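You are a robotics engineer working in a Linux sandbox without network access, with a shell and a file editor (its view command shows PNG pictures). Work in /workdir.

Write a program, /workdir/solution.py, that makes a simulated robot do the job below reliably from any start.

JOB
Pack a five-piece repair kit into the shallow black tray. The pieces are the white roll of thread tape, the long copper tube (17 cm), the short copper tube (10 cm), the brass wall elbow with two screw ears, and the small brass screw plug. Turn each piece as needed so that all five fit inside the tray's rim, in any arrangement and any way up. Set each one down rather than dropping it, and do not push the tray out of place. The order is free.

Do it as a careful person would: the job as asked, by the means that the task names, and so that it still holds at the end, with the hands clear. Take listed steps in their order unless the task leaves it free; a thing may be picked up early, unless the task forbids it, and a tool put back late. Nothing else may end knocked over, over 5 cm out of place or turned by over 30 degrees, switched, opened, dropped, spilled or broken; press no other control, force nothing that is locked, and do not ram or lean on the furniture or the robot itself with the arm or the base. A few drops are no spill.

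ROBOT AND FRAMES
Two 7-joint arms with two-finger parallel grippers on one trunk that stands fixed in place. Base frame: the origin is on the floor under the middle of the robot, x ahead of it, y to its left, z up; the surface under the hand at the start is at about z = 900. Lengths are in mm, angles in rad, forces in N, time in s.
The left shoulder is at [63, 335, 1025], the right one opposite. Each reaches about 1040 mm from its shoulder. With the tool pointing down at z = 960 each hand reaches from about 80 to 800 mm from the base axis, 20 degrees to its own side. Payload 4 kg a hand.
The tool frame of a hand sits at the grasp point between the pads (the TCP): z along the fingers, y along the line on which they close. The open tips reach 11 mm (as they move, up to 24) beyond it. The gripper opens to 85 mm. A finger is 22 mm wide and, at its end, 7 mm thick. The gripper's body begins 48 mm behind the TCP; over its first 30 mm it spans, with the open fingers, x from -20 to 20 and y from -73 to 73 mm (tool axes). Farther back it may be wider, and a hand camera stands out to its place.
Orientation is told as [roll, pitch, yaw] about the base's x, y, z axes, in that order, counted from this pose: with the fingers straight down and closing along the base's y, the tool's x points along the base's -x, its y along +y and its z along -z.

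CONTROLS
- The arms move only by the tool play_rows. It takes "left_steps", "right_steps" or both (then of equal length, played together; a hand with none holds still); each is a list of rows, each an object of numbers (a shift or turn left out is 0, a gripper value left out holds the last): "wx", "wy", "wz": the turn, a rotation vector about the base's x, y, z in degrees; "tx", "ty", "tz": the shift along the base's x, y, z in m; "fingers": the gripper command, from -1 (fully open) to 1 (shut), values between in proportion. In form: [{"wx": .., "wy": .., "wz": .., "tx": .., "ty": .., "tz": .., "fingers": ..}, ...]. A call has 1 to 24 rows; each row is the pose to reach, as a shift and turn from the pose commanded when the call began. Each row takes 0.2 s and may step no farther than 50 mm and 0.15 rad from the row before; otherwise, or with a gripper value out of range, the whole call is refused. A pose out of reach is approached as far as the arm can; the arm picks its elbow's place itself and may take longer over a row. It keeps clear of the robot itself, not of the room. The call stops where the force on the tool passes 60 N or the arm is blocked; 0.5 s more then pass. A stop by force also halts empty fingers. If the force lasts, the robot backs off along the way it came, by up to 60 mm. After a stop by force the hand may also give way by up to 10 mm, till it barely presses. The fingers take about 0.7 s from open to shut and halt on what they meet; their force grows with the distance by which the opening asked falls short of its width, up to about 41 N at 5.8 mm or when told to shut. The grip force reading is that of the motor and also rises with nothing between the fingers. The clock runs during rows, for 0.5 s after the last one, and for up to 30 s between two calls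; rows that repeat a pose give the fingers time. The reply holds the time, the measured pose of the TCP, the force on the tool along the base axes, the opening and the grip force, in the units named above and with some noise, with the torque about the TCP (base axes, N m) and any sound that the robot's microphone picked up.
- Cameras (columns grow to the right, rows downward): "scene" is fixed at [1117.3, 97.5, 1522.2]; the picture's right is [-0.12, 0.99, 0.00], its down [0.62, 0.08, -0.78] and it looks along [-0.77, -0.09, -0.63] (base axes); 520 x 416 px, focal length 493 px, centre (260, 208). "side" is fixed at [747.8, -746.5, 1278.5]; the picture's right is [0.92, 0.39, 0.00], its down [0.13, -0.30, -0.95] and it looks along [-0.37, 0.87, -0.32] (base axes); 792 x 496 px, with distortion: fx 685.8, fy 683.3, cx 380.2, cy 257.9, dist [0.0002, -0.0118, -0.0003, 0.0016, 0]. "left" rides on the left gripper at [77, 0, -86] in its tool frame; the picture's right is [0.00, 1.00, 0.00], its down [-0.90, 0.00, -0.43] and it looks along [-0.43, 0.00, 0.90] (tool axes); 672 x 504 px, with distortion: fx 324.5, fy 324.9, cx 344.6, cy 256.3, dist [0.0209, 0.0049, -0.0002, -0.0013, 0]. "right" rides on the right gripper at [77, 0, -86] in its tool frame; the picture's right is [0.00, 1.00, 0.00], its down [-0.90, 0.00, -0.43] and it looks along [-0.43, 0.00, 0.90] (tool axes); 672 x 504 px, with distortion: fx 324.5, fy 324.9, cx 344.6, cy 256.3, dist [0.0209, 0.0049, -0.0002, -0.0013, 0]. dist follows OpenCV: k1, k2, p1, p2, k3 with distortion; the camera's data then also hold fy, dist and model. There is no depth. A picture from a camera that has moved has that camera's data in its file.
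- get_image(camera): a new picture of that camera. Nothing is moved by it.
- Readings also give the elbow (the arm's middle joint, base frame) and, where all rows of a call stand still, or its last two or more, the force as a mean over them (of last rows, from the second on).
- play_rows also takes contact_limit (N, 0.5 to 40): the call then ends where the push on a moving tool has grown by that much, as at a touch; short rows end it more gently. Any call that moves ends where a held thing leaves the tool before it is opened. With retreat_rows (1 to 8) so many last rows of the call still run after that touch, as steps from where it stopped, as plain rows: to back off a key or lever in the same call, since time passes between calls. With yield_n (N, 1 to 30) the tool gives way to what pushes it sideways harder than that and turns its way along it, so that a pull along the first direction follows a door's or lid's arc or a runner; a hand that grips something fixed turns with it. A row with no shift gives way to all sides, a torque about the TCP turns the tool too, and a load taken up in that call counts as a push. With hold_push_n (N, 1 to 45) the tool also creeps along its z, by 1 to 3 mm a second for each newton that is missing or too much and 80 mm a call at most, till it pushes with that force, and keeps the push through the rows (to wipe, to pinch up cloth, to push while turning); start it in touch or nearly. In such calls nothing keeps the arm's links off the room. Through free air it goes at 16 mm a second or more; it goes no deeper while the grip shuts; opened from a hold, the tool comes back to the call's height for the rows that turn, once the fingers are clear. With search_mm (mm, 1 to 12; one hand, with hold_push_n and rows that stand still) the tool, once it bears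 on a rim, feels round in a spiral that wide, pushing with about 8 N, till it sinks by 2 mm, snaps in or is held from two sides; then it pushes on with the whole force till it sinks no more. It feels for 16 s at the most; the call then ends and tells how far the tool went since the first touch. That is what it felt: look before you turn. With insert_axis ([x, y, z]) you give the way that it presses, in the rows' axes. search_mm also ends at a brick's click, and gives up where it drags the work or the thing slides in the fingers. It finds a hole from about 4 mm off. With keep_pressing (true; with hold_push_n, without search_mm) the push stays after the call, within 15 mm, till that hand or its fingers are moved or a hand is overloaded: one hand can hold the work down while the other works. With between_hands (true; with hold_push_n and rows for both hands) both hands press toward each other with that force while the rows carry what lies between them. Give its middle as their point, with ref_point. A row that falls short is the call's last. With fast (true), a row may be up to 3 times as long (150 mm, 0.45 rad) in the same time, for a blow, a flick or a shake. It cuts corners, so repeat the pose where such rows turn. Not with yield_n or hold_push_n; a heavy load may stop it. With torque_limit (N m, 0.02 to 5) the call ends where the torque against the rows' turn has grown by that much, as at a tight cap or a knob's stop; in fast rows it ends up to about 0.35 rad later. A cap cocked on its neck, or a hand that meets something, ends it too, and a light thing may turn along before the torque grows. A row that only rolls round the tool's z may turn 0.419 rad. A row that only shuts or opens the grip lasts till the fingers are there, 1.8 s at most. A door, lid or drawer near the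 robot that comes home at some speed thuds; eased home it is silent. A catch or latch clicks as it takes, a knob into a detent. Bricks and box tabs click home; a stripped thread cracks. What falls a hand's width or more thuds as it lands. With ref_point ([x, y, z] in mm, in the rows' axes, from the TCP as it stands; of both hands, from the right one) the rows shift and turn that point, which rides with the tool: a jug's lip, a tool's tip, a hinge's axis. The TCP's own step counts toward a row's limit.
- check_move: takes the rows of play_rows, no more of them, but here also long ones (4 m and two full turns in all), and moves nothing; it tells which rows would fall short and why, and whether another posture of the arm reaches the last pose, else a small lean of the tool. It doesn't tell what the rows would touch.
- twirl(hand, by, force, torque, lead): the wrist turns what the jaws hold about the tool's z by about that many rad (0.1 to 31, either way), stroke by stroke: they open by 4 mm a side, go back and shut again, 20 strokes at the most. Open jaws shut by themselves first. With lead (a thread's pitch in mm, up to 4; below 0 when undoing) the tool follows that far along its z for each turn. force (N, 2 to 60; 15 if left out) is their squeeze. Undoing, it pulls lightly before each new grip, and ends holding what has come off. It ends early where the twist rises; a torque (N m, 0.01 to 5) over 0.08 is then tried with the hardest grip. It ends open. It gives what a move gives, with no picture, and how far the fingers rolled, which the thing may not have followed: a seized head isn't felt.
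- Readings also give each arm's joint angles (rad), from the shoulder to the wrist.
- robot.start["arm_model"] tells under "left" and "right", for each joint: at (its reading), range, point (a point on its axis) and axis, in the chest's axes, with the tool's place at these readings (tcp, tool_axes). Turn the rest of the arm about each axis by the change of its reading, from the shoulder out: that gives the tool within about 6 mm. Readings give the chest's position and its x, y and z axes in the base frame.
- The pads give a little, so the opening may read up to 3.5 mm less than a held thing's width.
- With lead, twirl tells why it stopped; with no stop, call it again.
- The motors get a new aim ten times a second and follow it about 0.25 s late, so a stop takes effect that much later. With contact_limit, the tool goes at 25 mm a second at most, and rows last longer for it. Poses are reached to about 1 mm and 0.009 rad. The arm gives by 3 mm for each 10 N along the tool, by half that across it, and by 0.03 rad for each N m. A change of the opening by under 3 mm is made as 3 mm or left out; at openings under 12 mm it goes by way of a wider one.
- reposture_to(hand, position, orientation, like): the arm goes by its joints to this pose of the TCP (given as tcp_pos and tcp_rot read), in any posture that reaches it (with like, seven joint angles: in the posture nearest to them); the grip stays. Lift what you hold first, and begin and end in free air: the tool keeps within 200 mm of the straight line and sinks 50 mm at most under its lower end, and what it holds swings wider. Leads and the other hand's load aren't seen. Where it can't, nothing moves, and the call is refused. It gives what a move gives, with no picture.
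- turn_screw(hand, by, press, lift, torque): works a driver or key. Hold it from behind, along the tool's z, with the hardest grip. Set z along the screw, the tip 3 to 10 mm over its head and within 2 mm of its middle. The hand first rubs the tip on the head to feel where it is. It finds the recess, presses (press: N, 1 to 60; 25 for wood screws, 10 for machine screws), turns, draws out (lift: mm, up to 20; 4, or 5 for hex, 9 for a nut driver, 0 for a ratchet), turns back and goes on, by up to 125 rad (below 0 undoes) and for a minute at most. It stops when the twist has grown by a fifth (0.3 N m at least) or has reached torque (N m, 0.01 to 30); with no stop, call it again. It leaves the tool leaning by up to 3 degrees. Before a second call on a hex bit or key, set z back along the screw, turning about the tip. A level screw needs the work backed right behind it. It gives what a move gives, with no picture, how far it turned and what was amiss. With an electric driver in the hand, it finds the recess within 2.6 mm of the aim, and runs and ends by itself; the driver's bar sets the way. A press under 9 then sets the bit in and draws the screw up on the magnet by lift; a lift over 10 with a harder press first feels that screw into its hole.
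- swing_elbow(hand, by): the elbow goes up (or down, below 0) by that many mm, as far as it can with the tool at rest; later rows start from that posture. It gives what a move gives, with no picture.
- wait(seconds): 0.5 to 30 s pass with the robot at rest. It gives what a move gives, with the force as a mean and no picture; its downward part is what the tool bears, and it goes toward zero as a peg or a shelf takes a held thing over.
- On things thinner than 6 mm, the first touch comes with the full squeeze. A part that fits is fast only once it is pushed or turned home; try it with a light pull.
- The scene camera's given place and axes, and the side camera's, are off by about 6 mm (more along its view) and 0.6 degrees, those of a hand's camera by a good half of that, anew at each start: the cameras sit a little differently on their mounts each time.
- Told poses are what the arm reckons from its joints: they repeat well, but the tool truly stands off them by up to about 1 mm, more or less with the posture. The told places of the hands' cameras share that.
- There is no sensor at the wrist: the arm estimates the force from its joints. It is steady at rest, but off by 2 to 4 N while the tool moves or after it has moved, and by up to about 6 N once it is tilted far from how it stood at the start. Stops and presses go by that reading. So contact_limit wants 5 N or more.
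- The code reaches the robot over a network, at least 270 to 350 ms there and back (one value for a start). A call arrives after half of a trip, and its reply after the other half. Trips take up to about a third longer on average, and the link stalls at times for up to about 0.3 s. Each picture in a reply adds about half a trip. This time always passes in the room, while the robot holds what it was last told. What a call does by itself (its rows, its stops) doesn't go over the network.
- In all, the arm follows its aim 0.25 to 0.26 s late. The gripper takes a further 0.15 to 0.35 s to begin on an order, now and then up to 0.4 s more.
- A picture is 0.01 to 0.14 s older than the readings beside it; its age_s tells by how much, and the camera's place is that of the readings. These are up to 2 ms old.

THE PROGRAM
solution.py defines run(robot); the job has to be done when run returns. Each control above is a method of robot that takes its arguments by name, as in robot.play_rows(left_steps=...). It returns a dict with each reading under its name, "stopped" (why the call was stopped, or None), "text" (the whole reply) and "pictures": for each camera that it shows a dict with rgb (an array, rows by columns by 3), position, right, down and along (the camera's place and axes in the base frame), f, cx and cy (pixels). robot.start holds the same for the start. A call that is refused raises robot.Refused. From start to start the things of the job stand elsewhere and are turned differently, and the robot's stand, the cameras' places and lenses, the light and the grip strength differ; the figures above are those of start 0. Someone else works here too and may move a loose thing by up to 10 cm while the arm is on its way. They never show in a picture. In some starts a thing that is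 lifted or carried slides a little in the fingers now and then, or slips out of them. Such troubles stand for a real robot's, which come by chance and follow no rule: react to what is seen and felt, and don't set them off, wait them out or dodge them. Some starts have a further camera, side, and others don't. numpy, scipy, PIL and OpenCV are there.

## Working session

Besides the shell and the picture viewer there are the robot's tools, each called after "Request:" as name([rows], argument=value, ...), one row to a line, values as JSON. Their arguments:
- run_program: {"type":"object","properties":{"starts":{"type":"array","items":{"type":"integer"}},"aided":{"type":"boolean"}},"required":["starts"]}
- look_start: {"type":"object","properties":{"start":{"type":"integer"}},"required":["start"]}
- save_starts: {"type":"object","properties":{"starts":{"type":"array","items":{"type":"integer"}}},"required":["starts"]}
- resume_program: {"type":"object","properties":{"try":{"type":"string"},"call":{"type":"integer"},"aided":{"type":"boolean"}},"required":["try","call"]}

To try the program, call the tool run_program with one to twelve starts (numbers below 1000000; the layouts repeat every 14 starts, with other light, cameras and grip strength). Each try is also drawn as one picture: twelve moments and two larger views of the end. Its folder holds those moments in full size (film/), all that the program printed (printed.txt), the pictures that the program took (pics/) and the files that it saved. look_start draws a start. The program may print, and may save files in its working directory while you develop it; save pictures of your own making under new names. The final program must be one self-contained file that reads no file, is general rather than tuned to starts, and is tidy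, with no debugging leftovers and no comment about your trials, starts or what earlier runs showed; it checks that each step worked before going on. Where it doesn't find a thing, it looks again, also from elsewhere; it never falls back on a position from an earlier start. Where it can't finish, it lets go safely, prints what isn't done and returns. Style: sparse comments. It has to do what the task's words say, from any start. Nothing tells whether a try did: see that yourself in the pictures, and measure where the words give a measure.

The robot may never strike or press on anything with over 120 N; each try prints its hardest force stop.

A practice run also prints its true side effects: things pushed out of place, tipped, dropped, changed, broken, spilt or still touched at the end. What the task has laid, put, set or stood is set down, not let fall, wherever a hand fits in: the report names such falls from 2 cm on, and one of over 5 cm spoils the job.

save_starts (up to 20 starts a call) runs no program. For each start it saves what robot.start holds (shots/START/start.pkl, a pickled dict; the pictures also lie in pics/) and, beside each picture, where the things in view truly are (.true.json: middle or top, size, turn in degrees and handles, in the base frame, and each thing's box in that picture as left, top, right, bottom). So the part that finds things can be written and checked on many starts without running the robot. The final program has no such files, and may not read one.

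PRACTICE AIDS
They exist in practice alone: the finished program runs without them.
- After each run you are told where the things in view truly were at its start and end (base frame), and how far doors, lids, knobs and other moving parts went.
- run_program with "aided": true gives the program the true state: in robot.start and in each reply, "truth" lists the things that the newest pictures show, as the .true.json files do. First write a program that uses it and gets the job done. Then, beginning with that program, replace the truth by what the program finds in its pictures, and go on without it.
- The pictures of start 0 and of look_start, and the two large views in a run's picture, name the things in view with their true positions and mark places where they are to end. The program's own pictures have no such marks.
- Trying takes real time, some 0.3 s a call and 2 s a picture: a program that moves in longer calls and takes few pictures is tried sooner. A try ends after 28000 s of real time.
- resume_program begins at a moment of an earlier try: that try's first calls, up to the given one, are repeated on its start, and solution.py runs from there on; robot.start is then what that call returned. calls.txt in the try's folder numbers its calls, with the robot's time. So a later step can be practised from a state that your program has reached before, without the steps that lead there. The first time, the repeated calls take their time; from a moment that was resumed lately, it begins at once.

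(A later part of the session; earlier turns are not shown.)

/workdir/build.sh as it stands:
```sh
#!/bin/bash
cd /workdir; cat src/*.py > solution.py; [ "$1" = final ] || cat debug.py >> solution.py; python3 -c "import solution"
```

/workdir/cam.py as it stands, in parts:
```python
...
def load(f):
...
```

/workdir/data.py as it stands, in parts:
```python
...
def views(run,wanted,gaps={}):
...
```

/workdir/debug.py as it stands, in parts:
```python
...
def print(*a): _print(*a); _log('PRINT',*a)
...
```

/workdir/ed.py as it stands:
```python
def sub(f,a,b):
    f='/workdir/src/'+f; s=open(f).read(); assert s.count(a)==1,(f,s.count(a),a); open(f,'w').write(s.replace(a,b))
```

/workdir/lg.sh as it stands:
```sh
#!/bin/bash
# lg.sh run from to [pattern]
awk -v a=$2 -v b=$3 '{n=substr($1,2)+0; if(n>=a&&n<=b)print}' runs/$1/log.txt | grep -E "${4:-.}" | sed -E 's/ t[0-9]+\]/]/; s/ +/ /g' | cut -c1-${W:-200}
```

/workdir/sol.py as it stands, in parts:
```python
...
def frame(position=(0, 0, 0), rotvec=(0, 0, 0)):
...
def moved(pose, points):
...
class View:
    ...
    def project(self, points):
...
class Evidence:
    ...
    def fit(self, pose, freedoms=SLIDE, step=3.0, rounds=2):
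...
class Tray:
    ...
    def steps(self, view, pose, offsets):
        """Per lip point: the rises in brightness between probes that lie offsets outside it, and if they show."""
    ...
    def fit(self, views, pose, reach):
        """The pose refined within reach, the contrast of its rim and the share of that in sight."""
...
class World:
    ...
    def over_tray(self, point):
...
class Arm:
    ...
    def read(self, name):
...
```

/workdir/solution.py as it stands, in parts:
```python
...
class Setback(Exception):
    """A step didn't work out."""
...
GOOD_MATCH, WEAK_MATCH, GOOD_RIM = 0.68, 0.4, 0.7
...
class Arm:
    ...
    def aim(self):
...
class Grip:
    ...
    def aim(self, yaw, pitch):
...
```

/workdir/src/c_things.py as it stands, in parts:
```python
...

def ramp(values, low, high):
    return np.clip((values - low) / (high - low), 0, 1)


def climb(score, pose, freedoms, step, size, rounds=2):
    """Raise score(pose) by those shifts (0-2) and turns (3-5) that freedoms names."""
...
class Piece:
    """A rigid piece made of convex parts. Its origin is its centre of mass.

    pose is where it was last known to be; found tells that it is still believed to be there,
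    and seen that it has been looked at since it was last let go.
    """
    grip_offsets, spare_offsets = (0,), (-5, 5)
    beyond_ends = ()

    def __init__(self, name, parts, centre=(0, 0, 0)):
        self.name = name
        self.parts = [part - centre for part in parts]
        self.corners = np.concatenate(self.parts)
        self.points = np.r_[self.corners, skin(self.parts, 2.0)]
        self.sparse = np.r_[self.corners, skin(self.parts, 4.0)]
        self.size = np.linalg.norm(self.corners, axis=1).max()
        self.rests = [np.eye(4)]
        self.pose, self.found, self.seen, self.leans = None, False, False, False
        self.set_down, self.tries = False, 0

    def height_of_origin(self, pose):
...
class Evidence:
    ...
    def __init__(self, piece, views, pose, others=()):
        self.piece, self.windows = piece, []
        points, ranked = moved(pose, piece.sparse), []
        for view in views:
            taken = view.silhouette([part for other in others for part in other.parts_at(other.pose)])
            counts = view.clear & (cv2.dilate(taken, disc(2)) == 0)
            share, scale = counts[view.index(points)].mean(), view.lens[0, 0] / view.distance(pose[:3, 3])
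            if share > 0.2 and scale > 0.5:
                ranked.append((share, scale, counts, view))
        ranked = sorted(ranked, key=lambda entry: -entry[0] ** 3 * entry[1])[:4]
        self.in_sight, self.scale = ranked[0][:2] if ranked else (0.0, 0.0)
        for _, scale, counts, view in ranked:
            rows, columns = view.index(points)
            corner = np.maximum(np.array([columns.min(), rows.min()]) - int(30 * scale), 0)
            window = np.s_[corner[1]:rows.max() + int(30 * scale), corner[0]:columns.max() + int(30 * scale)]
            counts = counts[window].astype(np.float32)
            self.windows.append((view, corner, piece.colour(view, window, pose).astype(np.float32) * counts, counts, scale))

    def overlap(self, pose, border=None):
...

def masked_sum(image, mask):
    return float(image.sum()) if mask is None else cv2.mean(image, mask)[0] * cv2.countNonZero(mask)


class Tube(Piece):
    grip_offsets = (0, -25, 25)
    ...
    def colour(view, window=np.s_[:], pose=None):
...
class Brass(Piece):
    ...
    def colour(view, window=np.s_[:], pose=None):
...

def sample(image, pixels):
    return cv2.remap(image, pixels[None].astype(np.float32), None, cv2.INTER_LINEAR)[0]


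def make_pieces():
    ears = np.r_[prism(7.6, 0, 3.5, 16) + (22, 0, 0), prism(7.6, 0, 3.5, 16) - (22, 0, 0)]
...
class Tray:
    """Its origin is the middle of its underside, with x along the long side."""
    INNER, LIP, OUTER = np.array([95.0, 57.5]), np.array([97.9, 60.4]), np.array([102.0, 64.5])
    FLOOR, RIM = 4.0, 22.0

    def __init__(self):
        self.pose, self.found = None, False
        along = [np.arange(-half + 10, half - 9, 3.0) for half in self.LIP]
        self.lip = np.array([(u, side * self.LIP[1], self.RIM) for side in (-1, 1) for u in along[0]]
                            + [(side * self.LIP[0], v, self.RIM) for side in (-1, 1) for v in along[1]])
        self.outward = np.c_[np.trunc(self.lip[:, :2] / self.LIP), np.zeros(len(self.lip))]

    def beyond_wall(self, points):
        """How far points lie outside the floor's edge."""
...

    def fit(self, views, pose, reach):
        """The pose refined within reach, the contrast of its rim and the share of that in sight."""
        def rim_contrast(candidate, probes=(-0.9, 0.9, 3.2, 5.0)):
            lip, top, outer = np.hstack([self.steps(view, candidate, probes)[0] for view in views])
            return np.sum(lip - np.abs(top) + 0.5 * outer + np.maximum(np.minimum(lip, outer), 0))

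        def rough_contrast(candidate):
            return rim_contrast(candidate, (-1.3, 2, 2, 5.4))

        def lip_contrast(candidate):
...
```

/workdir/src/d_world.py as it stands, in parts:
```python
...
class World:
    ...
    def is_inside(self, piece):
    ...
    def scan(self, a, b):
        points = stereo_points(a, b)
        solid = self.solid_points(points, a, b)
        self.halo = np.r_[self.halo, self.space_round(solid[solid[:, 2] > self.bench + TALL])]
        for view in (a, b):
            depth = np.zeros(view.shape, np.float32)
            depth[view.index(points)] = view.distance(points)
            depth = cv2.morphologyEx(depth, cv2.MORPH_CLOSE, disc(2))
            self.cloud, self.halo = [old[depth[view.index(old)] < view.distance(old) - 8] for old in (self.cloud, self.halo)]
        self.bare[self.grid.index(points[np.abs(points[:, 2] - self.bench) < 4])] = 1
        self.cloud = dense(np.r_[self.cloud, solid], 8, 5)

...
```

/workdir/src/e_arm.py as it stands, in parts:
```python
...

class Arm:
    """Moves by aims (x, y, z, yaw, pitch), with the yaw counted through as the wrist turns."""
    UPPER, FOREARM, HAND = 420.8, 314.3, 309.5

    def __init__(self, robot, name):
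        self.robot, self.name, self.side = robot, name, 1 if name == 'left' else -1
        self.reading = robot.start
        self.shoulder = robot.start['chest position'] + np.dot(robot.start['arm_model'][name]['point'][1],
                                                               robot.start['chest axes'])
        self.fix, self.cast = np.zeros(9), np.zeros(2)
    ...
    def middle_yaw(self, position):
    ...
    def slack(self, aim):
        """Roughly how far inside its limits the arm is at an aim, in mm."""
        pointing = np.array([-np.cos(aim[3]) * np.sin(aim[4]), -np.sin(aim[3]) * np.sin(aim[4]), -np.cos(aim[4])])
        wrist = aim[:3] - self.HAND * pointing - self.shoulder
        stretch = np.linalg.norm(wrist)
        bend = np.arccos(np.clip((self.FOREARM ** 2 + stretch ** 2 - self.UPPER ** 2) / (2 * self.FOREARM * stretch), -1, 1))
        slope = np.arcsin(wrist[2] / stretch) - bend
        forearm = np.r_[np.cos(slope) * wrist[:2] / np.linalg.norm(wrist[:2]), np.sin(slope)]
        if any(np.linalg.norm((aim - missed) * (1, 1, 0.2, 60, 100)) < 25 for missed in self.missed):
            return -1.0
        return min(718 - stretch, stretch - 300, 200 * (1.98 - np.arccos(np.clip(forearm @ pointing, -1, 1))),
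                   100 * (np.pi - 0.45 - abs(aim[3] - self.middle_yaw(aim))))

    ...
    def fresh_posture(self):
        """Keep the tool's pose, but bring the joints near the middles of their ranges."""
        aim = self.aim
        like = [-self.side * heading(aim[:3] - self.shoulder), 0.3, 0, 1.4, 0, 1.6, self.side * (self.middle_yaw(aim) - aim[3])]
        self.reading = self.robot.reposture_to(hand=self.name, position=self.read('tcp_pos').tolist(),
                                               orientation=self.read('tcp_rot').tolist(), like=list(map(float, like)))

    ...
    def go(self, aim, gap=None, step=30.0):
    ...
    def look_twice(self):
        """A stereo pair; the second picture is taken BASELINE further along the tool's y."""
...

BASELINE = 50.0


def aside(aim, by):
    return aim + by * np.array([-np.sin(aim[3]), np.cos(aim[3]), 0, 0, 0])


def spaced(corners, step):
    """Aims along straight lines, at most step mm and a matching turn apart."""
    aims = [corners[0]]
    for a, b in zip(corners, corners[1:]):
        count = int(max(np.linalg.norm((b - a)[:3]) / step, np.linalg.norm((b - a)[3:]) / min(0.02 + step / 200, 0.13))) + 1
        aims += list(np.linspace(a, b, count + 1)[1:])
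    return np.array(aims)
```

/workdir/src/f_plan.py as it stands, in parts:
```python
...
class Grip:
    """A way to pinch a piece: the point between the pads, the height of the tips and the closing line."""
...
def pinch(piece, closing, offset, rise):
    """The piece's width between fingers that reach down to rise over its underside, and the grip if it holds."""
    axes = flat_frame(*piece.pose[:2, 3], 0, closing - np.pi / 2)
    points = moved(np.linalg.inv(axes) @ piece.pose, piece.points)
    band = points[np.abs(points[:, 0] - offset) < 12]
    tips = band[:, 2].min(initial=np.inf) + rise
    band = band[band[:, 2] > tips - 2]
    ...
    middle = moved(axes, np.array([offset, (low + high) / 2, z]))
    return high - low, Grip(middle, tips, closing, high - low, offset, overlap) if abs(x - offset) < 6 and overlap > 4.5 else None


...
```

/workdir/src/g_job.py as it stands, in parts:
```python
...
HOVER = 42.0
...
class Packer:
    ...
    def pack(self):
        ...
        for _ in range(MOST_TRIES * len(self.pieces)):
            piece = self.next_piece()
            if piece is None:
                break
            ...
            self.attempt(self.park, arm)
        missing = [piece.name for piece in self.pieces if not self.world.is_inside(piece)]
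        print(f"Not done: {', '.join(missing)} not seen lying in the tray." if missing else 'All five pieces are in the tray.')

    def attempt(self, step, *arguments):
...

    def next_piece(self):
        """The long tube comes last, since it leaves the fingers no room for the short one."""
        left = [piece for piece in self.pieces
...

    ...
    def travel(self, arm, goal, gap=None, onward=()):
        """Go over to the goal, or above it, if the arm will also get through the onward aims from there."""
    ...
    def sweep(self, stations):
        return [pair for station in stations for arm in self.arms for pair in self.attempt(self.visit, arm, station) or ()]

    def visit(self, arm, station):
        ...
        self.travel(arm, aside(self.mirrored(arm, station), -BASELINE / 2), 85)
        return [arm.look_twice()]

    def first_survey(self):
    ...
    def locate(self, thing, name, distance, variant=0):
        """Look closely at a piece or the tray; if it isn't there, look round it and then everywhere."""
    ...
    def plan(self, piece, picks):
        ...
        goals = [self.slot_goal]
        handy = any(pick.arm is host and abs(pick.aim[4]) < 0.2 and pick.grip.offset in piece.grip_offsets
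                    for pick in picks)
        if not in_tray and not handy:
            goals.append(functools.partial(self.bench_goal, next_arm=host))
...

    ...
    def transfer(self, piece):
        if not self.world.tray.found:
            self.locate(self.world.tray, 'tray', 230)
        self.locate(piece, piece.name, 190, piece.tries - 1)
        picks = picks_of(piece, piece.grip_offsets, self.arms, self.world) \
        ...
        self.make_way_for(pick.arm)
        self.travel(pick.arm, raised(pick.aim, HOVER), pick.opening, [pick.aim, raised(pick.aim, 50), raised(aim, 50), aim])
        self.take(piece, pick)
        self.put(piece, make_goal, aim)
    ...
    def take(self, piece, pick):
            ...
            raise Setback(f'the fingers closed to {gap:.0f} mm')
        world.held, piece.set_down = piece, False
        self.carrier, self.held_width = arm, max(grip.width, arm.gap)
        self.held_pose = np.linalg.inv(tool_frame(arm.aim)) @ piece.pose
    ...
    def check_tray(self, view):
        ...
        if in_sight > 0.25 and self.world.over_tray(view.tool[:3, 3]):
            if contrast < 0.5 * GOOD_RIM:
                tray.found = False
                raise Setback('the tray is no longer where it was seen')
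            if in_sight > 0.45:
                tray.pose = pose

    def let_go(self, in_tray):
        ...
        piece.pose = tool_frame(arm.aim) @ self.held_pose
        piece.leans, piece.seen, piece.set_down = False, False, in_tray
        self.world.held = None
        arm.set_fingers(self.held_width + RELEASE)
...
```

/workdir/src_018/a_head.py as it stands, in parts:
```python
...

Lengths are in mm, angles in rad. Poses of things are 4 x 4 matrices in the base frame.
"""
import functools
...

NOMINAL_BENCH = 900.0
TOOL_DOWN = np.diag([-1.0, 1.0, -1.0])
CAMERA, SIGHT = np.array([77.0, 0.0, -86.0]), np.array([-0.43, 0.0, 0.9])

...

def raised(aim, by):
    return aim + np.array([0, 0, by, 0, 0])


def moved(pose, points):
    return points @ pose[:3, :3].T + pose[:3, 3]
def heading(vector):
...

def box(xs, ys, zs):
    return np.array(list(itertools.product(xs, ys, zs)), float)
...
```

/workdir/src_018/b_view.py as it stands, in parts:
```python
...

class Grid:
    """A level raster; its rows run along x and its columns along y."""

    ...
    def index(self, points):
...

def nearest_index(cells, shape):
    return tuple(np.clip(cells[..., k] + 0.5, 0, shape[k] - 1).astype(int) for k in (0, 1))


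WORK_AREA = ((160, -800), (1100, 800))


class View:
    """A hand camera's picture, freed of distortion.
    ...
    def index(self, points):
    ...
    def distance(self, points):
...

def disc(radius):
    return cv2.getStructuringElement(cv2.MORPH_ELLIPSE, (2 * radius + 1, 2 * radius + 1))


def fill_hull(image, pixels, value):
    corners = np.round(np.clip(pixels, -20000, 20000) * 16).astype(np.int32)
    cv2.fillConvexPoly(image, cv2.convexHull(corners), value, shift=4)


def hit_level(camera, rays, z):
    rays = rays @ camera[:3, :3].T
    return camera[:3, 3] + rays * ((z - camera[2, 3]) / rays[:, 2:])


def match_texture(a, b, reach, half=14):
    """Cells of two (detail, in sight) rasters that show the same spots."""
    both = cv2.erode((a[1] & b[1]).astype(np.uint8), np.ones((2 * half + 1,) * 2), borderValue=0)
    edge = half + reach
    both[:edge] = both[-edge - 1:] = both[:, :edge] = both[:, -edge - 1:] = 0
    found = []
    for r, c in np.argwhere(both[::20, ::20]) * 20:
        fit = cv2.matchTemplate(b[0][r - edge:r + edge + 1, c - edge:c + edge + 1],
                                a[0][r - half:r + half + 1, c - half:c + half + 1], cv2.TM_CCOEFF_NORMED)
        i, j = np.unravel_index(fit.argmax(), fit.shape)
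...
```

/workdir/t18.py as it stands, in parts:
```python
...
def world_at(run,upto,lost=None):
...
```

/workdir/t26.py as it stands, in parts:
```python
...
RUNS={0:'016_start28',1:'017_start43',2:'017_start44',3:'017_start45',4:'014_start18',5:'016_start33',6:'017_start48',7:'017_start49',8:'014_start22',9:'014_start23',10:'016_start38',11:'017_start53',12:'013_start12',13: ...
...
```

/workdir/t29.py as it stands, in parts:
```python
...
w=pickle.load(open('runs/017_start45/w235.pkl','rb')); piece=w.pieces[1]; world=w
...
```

```bash
cd /workdir; F='s/(long tube|short tube|tape) q[^;]*;//g'; echo -- 80; W=190 ./lg.sh 020_start80 100 215 | grep -v confirm | sed -E "$F" | head -36; echo -- 61; W=330 ./lg.sh 020_start61 140 175 | sed -E "$F" | head -16; grep -E '^(15[0-9]|16[0-9]|17[0-5]) ' runs/020_start61/moves.txt
```

```text
-- 80
[101] took gap 19.7 held [ 0.1 0. 15.3] rel [ 0.7 -0. 13.7]
[104] SABOTAGE plug [ 441.9 -252.8 952.3] y-1.61 p-0.00 uv [-39.9 -75. ]
[106] PRINT plug: dropped on purpose
[106] == plug try 2
[112] seen tray c1.22;  elbow q0.95 uv[ 60.7 -34.7]; plug q0.94 fallen2 [ 425. -266. 910.]
[112] plan right [ 424.4 -266.5 926.2] y-1.44 p0.00 w31.6 open44 off0 m20.9 -> slot_goal [ 545. -142.4 930.2] y-1.61 p0.00 err[ 0.2 -0.5 0.5] tilt90
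[116] felt left -0.4 [ 423.2 -266.1 925.7] y-1.44 p0.00 None [1.2 0.5 1. ] j [-2.5 -0.4 -2.4 1.9 -0.3 1. 1.9]
[118] took gap 29.9 held [-0.6 0.7 16.7] rel [-1. 0.5 17.2]
[122] in hand cov0.91->0.91 [-0.6 0.7 16.7] rel [-0.7 0.2 16. ] gap 29.9 err[-0.9 -0.7 -0.7] tilt90
[122] tray c0.35 vis0.58 [0.6 1.5] err[0. 1.1 0.1] tilt0
[122] PRINT plug: the tray is no longer where it was seen
[125] in hand cov0.95->0.95 [-0.6 0.7 16.7] rel [-0.8 0.4 16.2] gap 29.9 err[-1. -0.7 -0.5] tilt90
[125] tray c1.64 vis0.44 [0.4 0.4] err[-0.1 -0.1 0.1] tilt0
[126] felt left 8.1 [ 485.9 -297.6 926.3] y-1.57 p0.00 touch [-0.2 0.8 1.2] j [-2.6 -0.5 -2.4 1.7 -0.4 1.1 1.9]
[128] == tape try 2
[134] seen tray c1.47;   elbow q0.95 uv[ 60.9 -35.1]; plug q0.94 fallen4 [ 488. -299. 910.]
[139] seen tray c1.58;   elbow q0.96 uv[ 60.9 -35.2]; plug q0.96 fallen6 [ 488. -299. 910.]
[139] plan right [ 440.1 -202.8 927.2] y-1.69 p0.00 w52.5 open59 off0 m23.7 -> slot_goal [ 439.3 -203.2 927.2] y-1.61 p0.00 err[0.1 0.2 0.6] tilt0
[143] felt left -0.7 [ 441. -203.4 926.5] y-1.68 p0.00 None [0.5 0. 0.7] j [-2.2 -0.5 -2.2 1.8 -0.5 1.1 1.7]
[145] took gap 53.0 held [ 0.6 -0.1 15.6] rel [ 0.6 0.8 16.1]
[149] in hand cov0.93->0.93 [ 0.6 -0.1 15.6] rel [-0.1 0.9 16.1] gap 53.0 err[-0.9 0.7 0.6] tilt0
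[149] tray c1.37 vis0.64 [ 0.3 -0.5] err[-0.3 -0. 0.1] tilt0
[150] felt left 8.0 [ 439.8 -204.1 927.1] y-1.61 p0.00 touch [1.3 0.6 0.1] j [-2.2 -0.5 -2.2 1.8 -0.5 1.1 1.7]
[158] seen tray c1.45;   elbow q0.95 uv[ 61. -35.2]; plug q0.96 fallen5 [ 488. -299. 910.]
[158] == plug try 3
[163] seen tray c1.13;  elbow q0.94 uv[ 60.9 -35.1]; plug q0.95 fallen6 [ 488. -299. 910.]
[163] plan right [ 487.1 -300.2 926.6] y-0.96 p0.00 w26.0 open38 off0 m32.0 -> slot_goal [ 548.3 -140.3 930.6] y-1.61 p0.00 err[0.1 0.8 0.5] tilt90
[167] felt left -1.2 [ 487.2 -299.9 925.4] y-0.96 p0.01 None [1.3 0.1 0.9] j [-2.5 -0.5 -2.3 1.7 -0.5 1.1 2.6]
[169] took gap 25.8 held [-0. 1.9 16.8] rel [ 0.4 0.1 17.3]
[173] in hand cov0.98->0.98 [-0. 1.9 16.8] rel [-0.2 0.7 17. ] gap 25.8 err[-0.3 0.2 0.2] tilt91
[173] tray c0.22 vis0.55 [0.6 1.1] err[0.4 1.3 0.1] tilt0
[173] PRINT plug: the tray is no longer where it was seen
[176] in hand cov0.97->0.97 [-0. 1.9 16.8] rel [ 0.1 0.1 17.5] gap 25.8 err[ 0.1 -0.1 0.7] tilt90
[176] tray c2.03 vis0.49 [ 0.1 -0.3] err[-0.2 -0.1 0.1] tilt0
[177] felt left 7.7 [ 485.7 -282.7 926. ] y-1.56 p0.00 touch [1. 0.7 2.6] j [-2.4 -0.6 -2.1 1.7 -0.5 1.1 2. ]
[179] == tape try 3
-- 61
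[140] SABOTAGE plug [-44.8 27.5]
[144] PRINT plug: dropped on purpose
[144] == plug try 2
[145] CHECK right hand would fall short: row 2, 3, 4, 5, 6, 7, 8, 9, 10, 11, 12, 13, 14, 15, 16, 17, 18, 19 (row 2: joint 1 at its end (1 is at the shoulder); short by 2.0 mm and 0.122 rad; another posture of the arm reaches the last pose)
[146] PRINT the right arm fell short
[147] PRINT the right arm fell short
[148] PRINT the right arm fell short
[149] PRINT the right arm fell short
[150] CHECK right hand would fall short: row 2, 3, 4, 5, 6, 7, 8, 9, 10, 11, 12, 13, 14, 15, 16, 17, 18, 19 (row 2: joint 1, 6 at its end (1 is at the shoulder); short by 1.0 mm and 0.122 rad; another posture of the arm reaches the last pose)
[150] PRINT plug: the right arm does not reach there
[150] == plug try 3
[151] CHECK right hand would fall short: row 2, 3, 4, 5, 6, 7, 8, 9, 10, 11, 12 (row 2: joint 1, 6 at its end (1 is at the shoulder); short by 2.0 mm and 0.122 rad; another posture of the arm reaches the last pose)
[152] PRINT the right arm fell short
[153] PRINT the right arm fell short
[154] PRINT the right arm fell short
[155] PRINT the right arm fell short
152 right 1 [ 716.  -396.2  983.2] y-5.22 p-0.54 0
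153 right 1 [ 716.1 -396.1  984.6] y-5.22 p-0.54 0
154 right 1 [ 715.4 -395.2  985.6] y-5.22 p-0.54 0
155 right 1 [ 715.  -394.4  986.8] y-5.22 p-0.54 0
158 right 1 [ 715.2 -394.4  987.8] y-5.22 p-0.54 0
159 right 1 [ 714.6 -393.1  989.1] y-5.22 p-0.53 0
160 right 1 [ 714.7 -393.   990.1] y-5.21 p-0.53 0
161 right 1 [ 714.7 -393.   991.2] y-5.21 p-0.53 0
164 right 1 [ 714.  -392.1  992.6] y-5.21 p-0.53 0
165 right 1 [ 713.9 -392.2  993.6] y-5.21 p-0.53 0
166 right 1 [ 713.3 -391.4  994.8] y-5.21 p-0.53 0
167 right 1 [ 713.4 -391.7  995.4] y-5.21 p-0.53 0
170 right 1 [ 713.4 -389.9  996.7] y-5.21 p-0.53 0
171 right 1 [ 713.6 -390.2  997.7] y-5.21 p-0.53 0
172 right 1 [ 712.7 -389.4  998.9] y-5.21 p-0.53 0
173 right 1 [ 712.8 -389.4  999.8] y-5.21 p-0.53 0
```

```bash
cd /workdir; F='s/(long tube|short tube|tape|plug) q[^;]*;?//g; s/tray c[^;]*;//'; for r in 74 77; do echo -- $r; W=170 ./lg.sh 020_start$r 85 400 'elbow|PRINT|plan .* w(2[7-9]|[3-4].|5[4-9])\.' | grep -v confirm | sed -E "$F" | head -42; done
```

```text
-- 74
[88] PRINT elbow: dropped on purpose
[88] == elbow try 2
[93] seen  elbow q0.93 [682. 207. 915.]
[98] seen  elbow q0.95 [682. 207. 915.]
[98] plan left [680.8 208.3 933.8] y2.44 p0.30 w27.7 open40 off0 m29.6 -> slot_goal [ 532.9 -219.1 937.8] y3.02 p0.30 err[-0.8 0.5 0.4] tilt0
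[106] SABOTAGE elbow [-34.9 -21.2]
[110] PRINT elbow: dropped on purpose
[110] == elbow try 2
[115] seen  elbow q0.90 fallen9 [723. 174. 924.]
[120] seen  elbow q0.91 fallen9 [723. 175. 924.]
[127] PUSHED elbow [737.5 187.9 924. ]
[127] == elbow try 3
[133] seen  elbow q0.83 fallen1 [726. 174. 916.]
[137] PRINT elbow: it is no longer where it was seen
[145] seen  elbow q0.00 LOST; 
[157] PRINT plug: dropped on purpose
[162] seen  elbow q0.48 LOST; 
[167] seen  elbow q0.00 LOST; 
[186] seen    elbow q0.18 LOST; 
[194] seen   elbow q0.00 LOST
[217] seen     elbow q0.37 LOST; 
[222] seen   elbow q0.00 LOST
[241] seen     elbow q0.00 LOST; 
[241] == elbow try 4
[249] seen  elbow q0.90 fallen9 [724. 175. 924.]
[255] PUSHED elbow [742.3 179.6 924.6]
[255] == elbow try 5
[261] seen  elbow q0.89 fallen9 [732. 177. 924.]
[268] PUSHED elbow [736.8 183.4 924.9]
[268] == elbow try 6
[274] seen  elbow q0.88 fallen9 [733. 177. 924.]
[280] PUSHED elbow [715. 185.1 924.4]
[280] == elbow try 7
[286] seen  elbow q0.91 fallen9 [726. 178. 924.]
[293] PUSHED elbow [742.4 189.8 924.8]
[296] PRINT Not done: elbow not seen lying in the tray.
-- 77
[85] seen   elbow q0.95 [576. 213. 914.]
[85] plan left [575.1 212.4 932.7] y3.69 p0.15 w27.7 open40 off0 m31.1 -> slot_goal [ 507.2 -170.8 936.7] y3.14 p0.15 err[-0.1 0.2 0.1] tilt0
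[93] SABOTAGE elbow [ 8.3 -47. ]
[97] PRINT elbow: dropped on purpose
[97] == elbow try 2
[102] seen  elbow q0.94 fallen6 [604. 223. 921.]
[102] plan left [594.2 218.2 923.2] y3.96 p0.00 w54.3 open66 off10 m21.7 -> relay [524.1 65.7 923.2] y1.57 p0.00 err[0.1 0.4 0.2] tilt132
[116] == elbow try 3
[122] seen   elbow q0.95 fallen6 [519. 56. 921.]
[122] plan left [523.1 60.9 923.2] y1.60 p0.00 w54.3 open66 off5 m21.9 -> relay [554.1 32.8 923.2] y4.71 p0.00 err[ 0.4 -0.4 0.2] tilt132
[156] PRINT plug: dropped on purpose
[188] seen   elbow q0.92 fallen6 [557. 37. 921.]; 
[226] seen    elbow q0.92 fallen6 [557. 37. 921.]; 
[234] PRINT long tube: there is no room to set it down
[239] seen    elbow q0.95 fallen6 [557. 38. 921.]
[261] == elbow try 4
[266] seen  elbow q0.95 fallen6 [557. 37. 921.]
[266] plan right [553. 32.3 923.2] y-1.61 p0.00 w54.3 open66 off5 m21.8 -> relay [ 614.1 -161.6 923.2] y-1.57 p0.00 err[-0.4 -0.6 0.2] tilt132
[280] == elbow try 5
[286] seen  elbow q0.94 fallen6 [ 618. -156. 921.]
[286] plan right [ 614.1 -161.4 923.2] y-4.68 p0.00 w54.3 open66 off5 m21.5 -> relay [ 618.6 -154.8 923.2] y-2.36 p0.00 err[-1.2 -0.1 0.2] tilt132
[300] == elbow try 6
[306] seen  elbow q0.94 fallen6 [ 612. -156. 921.]
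[306] plan right [ 618. -155.8 923.2] y-2.42 p0.00 w54.3 open66 off5 m21.4 -> relay [ 614.1 -161.6 923.2] y-4.71 p0.00 err[-0.6 -1.7 0.2] tilt132
[320] == elbow try 7
[326] seen  elbow q0.94 fallen6 [ 620. -158. 921.]
[326] plan right [ 616. -163.1 923.2] y-1.57 p0.00 w54.3 open66 off5 m21.5 -> relay [ 592.7 -170.2 923.2] y-3.14 p0.00 err[-0.7 -0.8 0.2] tilt132
[338] PRINT elbow: the right arm stopped: stopped in row 2 (right hand): the held thing left the tool; the commanded pose is now the measured one
[341] PRINT Not done: elbow not seen lying in the tray.
```

```bash
cd /workdir; cat > t31.py <<'E'
from t18 import *
run='runs/020_start80'; w=world_at(run,112); T=w.tray; ims=[]
for n,g in ((122,30),(173,26)):
    V,b=views(run,[n],{n:g}); v=V[0]; pose,c,s=T.fit([v],T.pose,0); print(c,s,(pose-T.pose)[:2,3])
    st,vis=T.steps(v,T.pose,(-1.3,2,2,5.4)); st2,_=T.steps(v,T.pose,(-0.7,0.7))
    side=(T.outward[:,0]*1+T.outward[:,1]*2).round()
    for k in np.unique(side): m=(side==k)&vis; print(' side',k,m.sum(),st[:,m].mean(axis=1) if m.any() else '',st2[:,m].mean() if m.any() else '')
    im=v.rgb[...,::-1].copy()
    for q in v.project(S.moved(T.pose,T.lip))[::2]: cv2.circle(im,tuple(q.round().astype(int)),1,(0,0,255),-1)
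    ims.append(im)
cv2.imwrite('pics/m1.png',np.hstack(ims))
E
python3 t31.py; cat runs/0{13,14,16,17,19,20}*/log.txt | grep -oE '\] tray c-?[0-9.]+ vis[0-9.]+' | awk '{c=substr($3,2)+0; v=substr($4,4)+0; if(v>0.25) h[int(c*5)/5]++} END{for(k in h) print k,h[k]}' | sort -n | tr '\n' ';'
```

```text
0.5887136726735908 0.5752688172043011 [0.68 1.53]
 side -2.0 18 [0.72 0.   0.54] 0.6014173
 side -1.0 19 [ 0.99  0.   -0.86] 0.94535047
 side 1.0 7 [1.   0.   0.97] 0.9356598
 side 2.0 57 [ 0.19  0.   -0.95] -0.112691246
0.0003333375005438776 0.543010752688172 [0.7  0.24]
 side -2.0 0  
 side -1.0 17 [ 0.99  0.   -0.87] 0.925329
 side 1.0 6 [1.   0.   0.96] 0.95106477
 side 2.0 56 [-0.03  0.   -0.96] -0.09616661
0.2 4;0.4 7;0.6 20;0.8 18;1 19;1.2 24;1.4 30;1.6 34;1.8 44;2 42;2.2 6;
```

View /workdir/pics/m1.png

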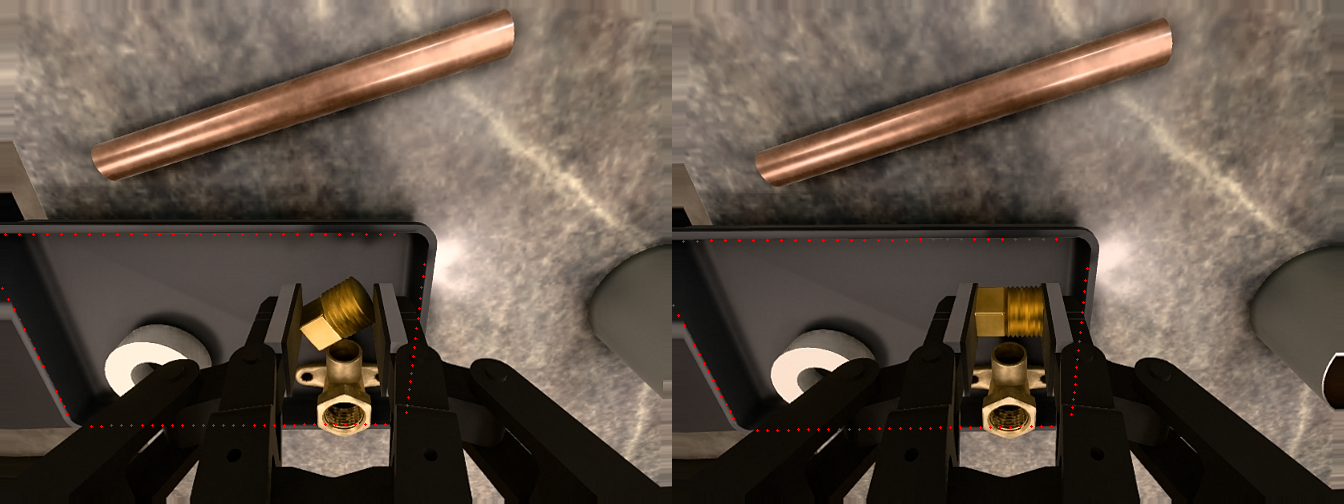

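```bash
cd /workdir; cat > t32.py <<'E'
from t26 import *
rng=np.random.default_rng(0); A=[];B=[]
for r in list(RUNS.values())+['020_start80']:
    run='runs/'+r
    if r.startswith('017_start4') and r[-1] in '34': continue
    f=run+'/w0.pkl'; w=pickle.load(open(f,'rb')) if os.path.exists(f) else world_at(run,0); T=w.tray; L=open(run+'/log.txt').read()
    for n,g in re.findall(r'\[(\d+) t\d+\] in hand.* gap ([\d.]+)',L):
        V,b=views(run,[int(n)],{int(n):float(g)}); v=V[0]
        if not w.over_tray(v.tool[:3,3]): continue
        def pres(pose):
            pose,c,s=T.fit([v],pose,0)
            (lip,_,outer),vis=T.steps(v,pose,(-1.3,2,2,5.4)); return (np.maximum(lip,np.abs(outer))[vis].mean() if vis.any() else 0),c,s
        A.append(pres(T.pose))
        for k in range(3):
            a=rng.uniform(0,6.28); d=rng.uniform(25,100); B.append(pres(S.frame((d*np.cos(a),d*np.sin(a),0))@T.pose))
A=np.array(A);B=np.array(B); A=A[A[:,2]>.25]; B=B[B[:,2]>.25]
print(len(A),np.percentile(A[:,:2],(0,5,25,50),axis=0).T); print(len(B),np.percentile(B[:,:2],(50,75,90,95,100),axis=0).T)
E
python3 t32.py
```

```text
73 [[0.85 0.86 0.92 0.94]
 [0.   0.6  1.18 1.48]]
200 [[0.29 0.41 0.52 0.59 0.87]
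 [0.05 0.2  0.4  0.6  1.62]]
```

```bash
cd /workdir; python3 - <<'E'
from ed import sub
sub('c_things.py','''    def fit(self, views, pose, reach):
''','''    def shows_at(self, view, pose):
        """Whether the view has an edge, of either sign, all along the rim."""
        (lip, _, outer), in_sight = self.steps(view, pose, self.WIDE_PROBES)
        return np.maximum(lip, np.abs(outer)).sum() > 0.65 * in_sight.sum()

    def fit(self, views, pose, reach):
''')
sub('c_things.py','rim_contrast(candidate, (-1.3, 2, 2, 5.4))','rim_contrast(candidate, self.WIDE_PROBES)')
sub('c_things.py','probes=(-0.9, 0.9, 3.2, 5.0)','probes=self.CLOSE_PROBES')
sub('c_things.py','''    FLOOR, RIM = 4.0, 22.0
''','''    FLOOR, RIM = 4.0, 22.0
    CLOSE_PROBES, WIDE_PROBES = (-0.9, 0.9, 3.2, 5.0), (-1.3, 2.0, 2.0, 5.4)
''')
sub('g_job.py','''            if contrast < 0.5 * GOOD_RIM:
                tray.found = False
                raise Setback('the tray is no longer where it was seen')
            if in_sight > 0.45:
''','''            if contrast < GOOD_RIM and not tray.shows_at(view, pose):
                tray.found = False
                raise Setback('the tray is no longer where it was seen')
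            if contrast > GOOD_RIM and in_sight > 0.45:
''')
sub('g_job.py','''            piece = self.next_piece()
''','''            piece = self.next_piece() if self.knows_tray() else None
''')
sub('g_job.py','''    def next_piece(self):
''','''    def knows_tray(self):
        for variant in range(3):
            if not self.world.tray.found:
                self.attempt(self.locate, self.world.tray, 'tray', 230, variant)
        return self.world.tray.found

    def next_piece(self):
''')
sub('g_job.py','''        if not self.world.tray.found:
            self.locate(self.world.tray, 'tray', 230)
        self.locate(piece, piece.name, 190''','''        self.locate(piece, piece.name, 190''')
sub('g_job.py','''        handy = any(pick.arm is host and abs(pick.aim[4]) < 0.2 and pick.grip.offset in piece.grip_offsets
                    for pick in picks)
''','''        handy = any(piece.set_aside or (abs(pick.aim[4]) < 0.2 and pick.grip.offset in piece.grip_offsets)
                    for pick in picks if pick.arm is host)
''')
sub('g_job.py','''        piece.leans, piece.seen, piece.set_down = False, False, in_tray
''','''        piece.leans, piece.seen, piece.set_down, piece.set_aside = False, False, in_tray, not in_tray
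''')
sub('g_job.py','''        world.held, piece.set_down = piece, False
''','''        world.held, piece.set_down, piece.set_aside = piece, False, False
''')
sub('c_things.py','''        self.set_down, self.tries = False, 0
''','''        self.set_down, self.set_aside, self.tries = False, False, 0
''')
E
./build.sh; awk 'length>120{print FILENAME":"FNR": "length}' src/*.py; python3 -m pyflakes solution.py 2>&1 | head
```

```text
src/c_things.py:113: 124
src/d_world.py:64: 125
src/e_arm.py:47: 125
src/e_arm.py:81: 128
src/e_arm.py:160: 124
src/f_plan.py:56: 130
src/g_job.py:36: 127
src/g_job.py:105: 123
src/g_job.py:245: 124
python3.13: No module named pyflakes
```

```bash
cd /workdir; python3 - <<'E'
from ed import sub
sub('c_things.py','''            self.windows.append((view, corner, piece.colour(view, window, pose).astype(np.float32) * counts, counts, scale))
''','''            match = piece.colour(view, window, pose).astype(np.float32) * counts
            self.windows.append((view, corner, match, counts, scale))
''')
sub('d_world.py','''            self.cloud, self.halo = [old[depth[view.index(old)] < view.distance(old) - 8] for old in (self.cloud, self.halo)]
''','''            self.cloud, self.halo = [old[depth[view.index(old)] < view.distance(old) - 8]
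                                     for old in (self.cloud, self.halo)]
''')
sub('e_arm.py','''        bend = np.arccos(np.clip((self.FOREARM ** 2 + stretch ** 2 - self.UPPER ** 2) / (2 * self.FOREARM * stretch), -1, 1))
''','''        bend = safe_arccos((self.FOREARM ** 2 + stretch ** 2 - self.UPPER ** 2) / (2 * self.FOREARM * stretch))
''')
sub('e_arm.py','np.arccos(np.clip(forearm @ pointing, -1, 1))','safe_arccos(forearm @ pointing)')
sub('a_head.py','''def box(xs, ys, zs):''','''def safe_arccos(value):
    return np.arccos(np.clip(value, -1, 1))


def ramp(values, low, high):
    return np.clip((values - low) / (high - low), 0, 1)


def box(xs, ys, zs):''')
sub('c_things.py','''def ramp(values, low, high):
    return np.clip((values - low) / (high - low), 0, 1)


''','')
sub('e_arm.py','''        like = [-self.side * heading(aim[:3] - self.shoulder), 0.3, 0, 1.4, 0, 1.6, self.side * (self.middle_yaw(aim) - aim[3])]
''','''        swing, twist = -heading(aim[:3] - self.shoulder), self.middle_yaw(aim) - aim[3]
        like = [float(self.side * swing), 0.3, 0.0, 1.4, 0.0, 1.6, float(self.side * twist)]
''')
sub('e_arm.py','like=list(map(float, like)))','like=like)')
sub('e_arm.py','''

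BASELINE = 50.0


def aside(aim, by):
    return aim + by * np.array([-np.sin(aim[3]), np.cos(aim[3]), 0, 0, 0])


def spaced(corners, step):
    """Aims along straight lines, at most step mm and a matching turn apart."""
    aims = [corners[0]]
    for a, b in zip(corners, corners[1:]):
        count = int(max(np.linalg.norm((b - a)[:3]) / step, np.linalg.norm((b - a)[3:]) / min(0.02 + step / 200, 0.13))) + 1
        aims += list(np.linspace(a, b, count + 1)[1:])
    return np.array(aims)
''','')
sub('e_arm.py','''class Arm:
''','''BASELINE = 50.0


def raised(aim, by):
    return aim + np.array([0, 0, by, 0, 0])


def aside(aim, by):
    return aim + by * np.array([-np.sin(aim[3]), np.cos(aim[3]), 0, 0, 0])


def spaced(corners, step):
    """Aims along straight lines, at most step mm and a matching turn apart."""
    aims, turn = [corners[0]], min(0.02 + step / 200, 0.13)
    for a, b in zip(corners, corners[1:]):
        count = int(max(np.linalg.norm((b - a)[:3]) / step, np.linalg.norm((b - a)[3:]) / turn)) + 1
        aims += list(np.linspace(a, b, count + 1)[1:])
    return np.array(aims)


class Arm:
''')
sub('a_head.py','''def raised(aim, by):
    return aim + np.array([0, 0, by, 0, 0])


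''','')
sub('f_plan.py','''    return high - low, Grip(middle, tips, closing, high - low, offset, overlap) if abs(x - offset) < 6 and overlap > 4.5 else None
''','''    holds = abs(x - offset) < 6 and overlap > 4.5
    return high - low, Grip(middle, tips, closing, high - low, offset, overlap) if holds else None
''')
sub('g_job.py','''        missing = [piece.name for piece in self.pieces if not self.world.is_inside(piece)]
        print(f"Not done: {', '.join(missing)} not seen lying in the tray." if missing else 'All five pieces are in the tray.')
''','''        missing = ', '.join(piece.name for piece in self.pieces if not self.world.is_inside(piece))
        print(f'Not done: {missing} not seen lying in the tray.' if missing else 'All five pieces are in the tray.')
''')
sub('g_job.py','''        return [pair for station in stations for arm in self.arms for pair in self.attempt(self.visit, arm, station) or ()]
''','''        pairs = [self.attempt(self.visit, arm, station) for station in stations for arm in self.arms]
        return [pair for pair in pairs if pair]
''')
sub('g_job.py','        return [arm.look_twice()]\n','        return arm.look_twice()\n')
sub('g_job.py','''        self.travel(pick.arm, raised(pick.aim, HOVER), pick.opening, [pick.aim, raised(pick.aim, 50), raised(aim, 50), aim])
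''','''        onward = [pick.aim, raised(pick.aim, 50), raised(aim, 50), aim]
        self.travel(pick.arm, raised(pick.aim, HOVER), pick.opening, onward)
''')
# helpers that belong with the pictures
sub('c_things.py','''def sample(image, pixels):
    return cv2.remap(image, pixels[None].astype(np.float32), None, cv2.INTER_LINEAR)[0]


''','')
sub('c_things.py','''def masked_sum(image, mask):
    return float(image.sum()) if mask is None else cv2.mean(image, mask)[0] * cv2.countNonZero(mask)


''','')
for text in ('''def nearest_index(cells, shape):
    return tuple(np.clip(cells[..., k] + 0.5, 0, shape[k] - 1).astype(int) for k in (0, 1))


''','''WORK_AREA = ((160, -800), (1100, 800))


''','''def disc(radius):
    return cv2.getStructuringElement(cv2.MORPH_ELLIPSE, (2 * radius + 1, 2 * radius + 1))


''','''def fill_hull(image, pixels, value):
    corners = np.round(np.clip(pixels, -20000, 20000) * 16).astype(np.int32)
    cv2.fillConvexPoly(image, cv2.convexHull(corners), value, shift=4)


'''): sub('b_view.py',text,'')
sub('b_view.py','''class Grid:
''','''def disc(radius):
    return cv2.getStructuringElement(cv2.MORPH_ELLIPSE, (2 * radius + 1, 2 * radius + 1))


def fill_hull(image, pixels, value):
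    corners = np.round(np.clip(pixels, -20000, 20000) * 16).astype(np.int32)
    cv2.fillConvexPoly(image, cv2.convexHull(corners), value, shift=4)


def nearest_index(cells, shape):
    return tuple(np.clip(cells[..., k] + 0.5, 0, shape[k] - 1).astype(int) for k in (0, 1))


def sample(image, pixels):
    return cv2.remap(image, pixels[None].astype(np.float32), None, cv2.INTER_LINEAR)[0]


def masked_sum(image, mask):
    return float(image.sum()) if mask is None else cv2.mean(image, mask)[0] * cv2.countNonZero(mask)


class Grid:
''')
sub('a_head.py','''NOMINAL_BENCH = 900.0
''','''NOMINAL_BENCH = 900.0
WORK_AREA = ((160, -800), (1100, 800))
''')
sub('a_head.py','''Lengths are in mm, angles in rad. Poses of things are 4 x 4 matrices in the base frame.
''','''The hand cameras survey the bench in stereo pairs. Each piece is then looked at closely, carried low to its
place in the tray, felt down and looked at again.

Lengths are in mm, angles in rad. Poses of things are 4 x 4 matrices in the base frame.
''')
sub('c_things.py','''    pose is where it was last known to be; found tells that it is still believed to be there,
    and seen that it has been looked at since it was last let go.
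''','''    pose is where it was last known to be; found tells that it is still believed to be there, and seen that
    it has been looked at since it was last let go: in the tray (set_down) or on the bench (set_aside).
    It is gripped at one of grip_offsets from its middle, or failing that at one of spare_offsets.
''')
E
./build.sh; awk 'length>120{print FILENAME":"FNR": "length}' src/*.py; python3 - <<'E'
import ast,re,collections
src=''.join(open(f'/workdir/src/{f}').read() for f in sorted(__import__('os').listdir('/workdir/src')) if f.endswith('.py'))
t=ast.parse(src); words=collections.Counter(re.findall(r'[A-Za-z_]\w*',src))
names=set()
for n in ast.walk(t):
    if isinstance(n,(ast.FunctionDef,ast.ClassDef)): names.add(n.name)
    if isinstance(n,ast.Name) and isinstance(n.ctx,ast.Store): names.add(n.id)
    if isinstance(n,ast.Attribute) and isinstance(n.ctx,ast.Store): names.add(n.attr)
    if isinstance(n,ast.alias): names.add(n.asname or n.name)
print([n for n in names if words[n]<2])
for f in ast.walk(t):
    if isinstance(f,ast.FunctionDef):
        st={n.id for n in ast.walk(f) if isinstance(n,ast.Name) and isinstance(n.ctx,ast.Store)}|{a.arg for a in f.args.args}
        ld={n.id for n in ast.walk(f) if isinstance(n,ast.Name) and isinstance(n.ctx,ast.Load)}
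        if st-ld-{'_'}: print(f.name,st-ld-{'_'})
E
tail -c 300 src/e_arm.py | cat -A | tail -4
```

```text
[]
colour {'pose'}
colour {'pose'}
guesses {'self'}
mirrored {'self'}
choose {'self'}
        """A stereo pair; the second picture is taken BASELINE further along the tool's y."""$
        first = self.look()$
        self.go(aside(self.aim, BASELINE))$
        return first, self.look()$
```

```bash
cd /workdir && ls && cat build.sh && wc -l src/*.py debug.py solution.py && grep -n "_SABOTAGE" solution.py | head
```

```text
build.sh
cam.py
data.py
debug.py
ed.py
lg.sh
mont.py
off.py
pics
replay.py
runs
shots
sol.py
solution.py
src
src_018
start0
t1.py
t10.py
t11.py
t12.py
t13.py
t14.py
t15.py
t16.py
t17.py
t18.py
t19.py
t2.py
t20.py
t21.py
t22.py
t23.py
t24.py
t25.py
t26.py
t27.py
t28.py
t29.py
t3.py
t30.py
t31.py
t32.py
t4.py
t5.py
t6.py
t7.py
t8.py
t9.py
tab.py
tp.py
v1.py
v2.py
v3.py
v4.py
v5.py
xlib.py
#!/bin/bash
cd /workdir; cat src/*.py > solution.py; [ "$1" = final ] || cat debug.py >> solution.py; python3 -c "import solution"
   113 src/a_head.py
   224 src/b_view.py
   311 src/c_things.py
   203 src/d_world.py
   167 src/e_arm.py
   229 src/f_plan.py
   382 src/g_job.py
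   118 debug.py
  1747 solution.py
  3494 total
1710:_SABOTAGE=0.0; _TARGETED=0; _RNG=[]
1726:        if _RNG[0].random()<_SABOTAGE:
```

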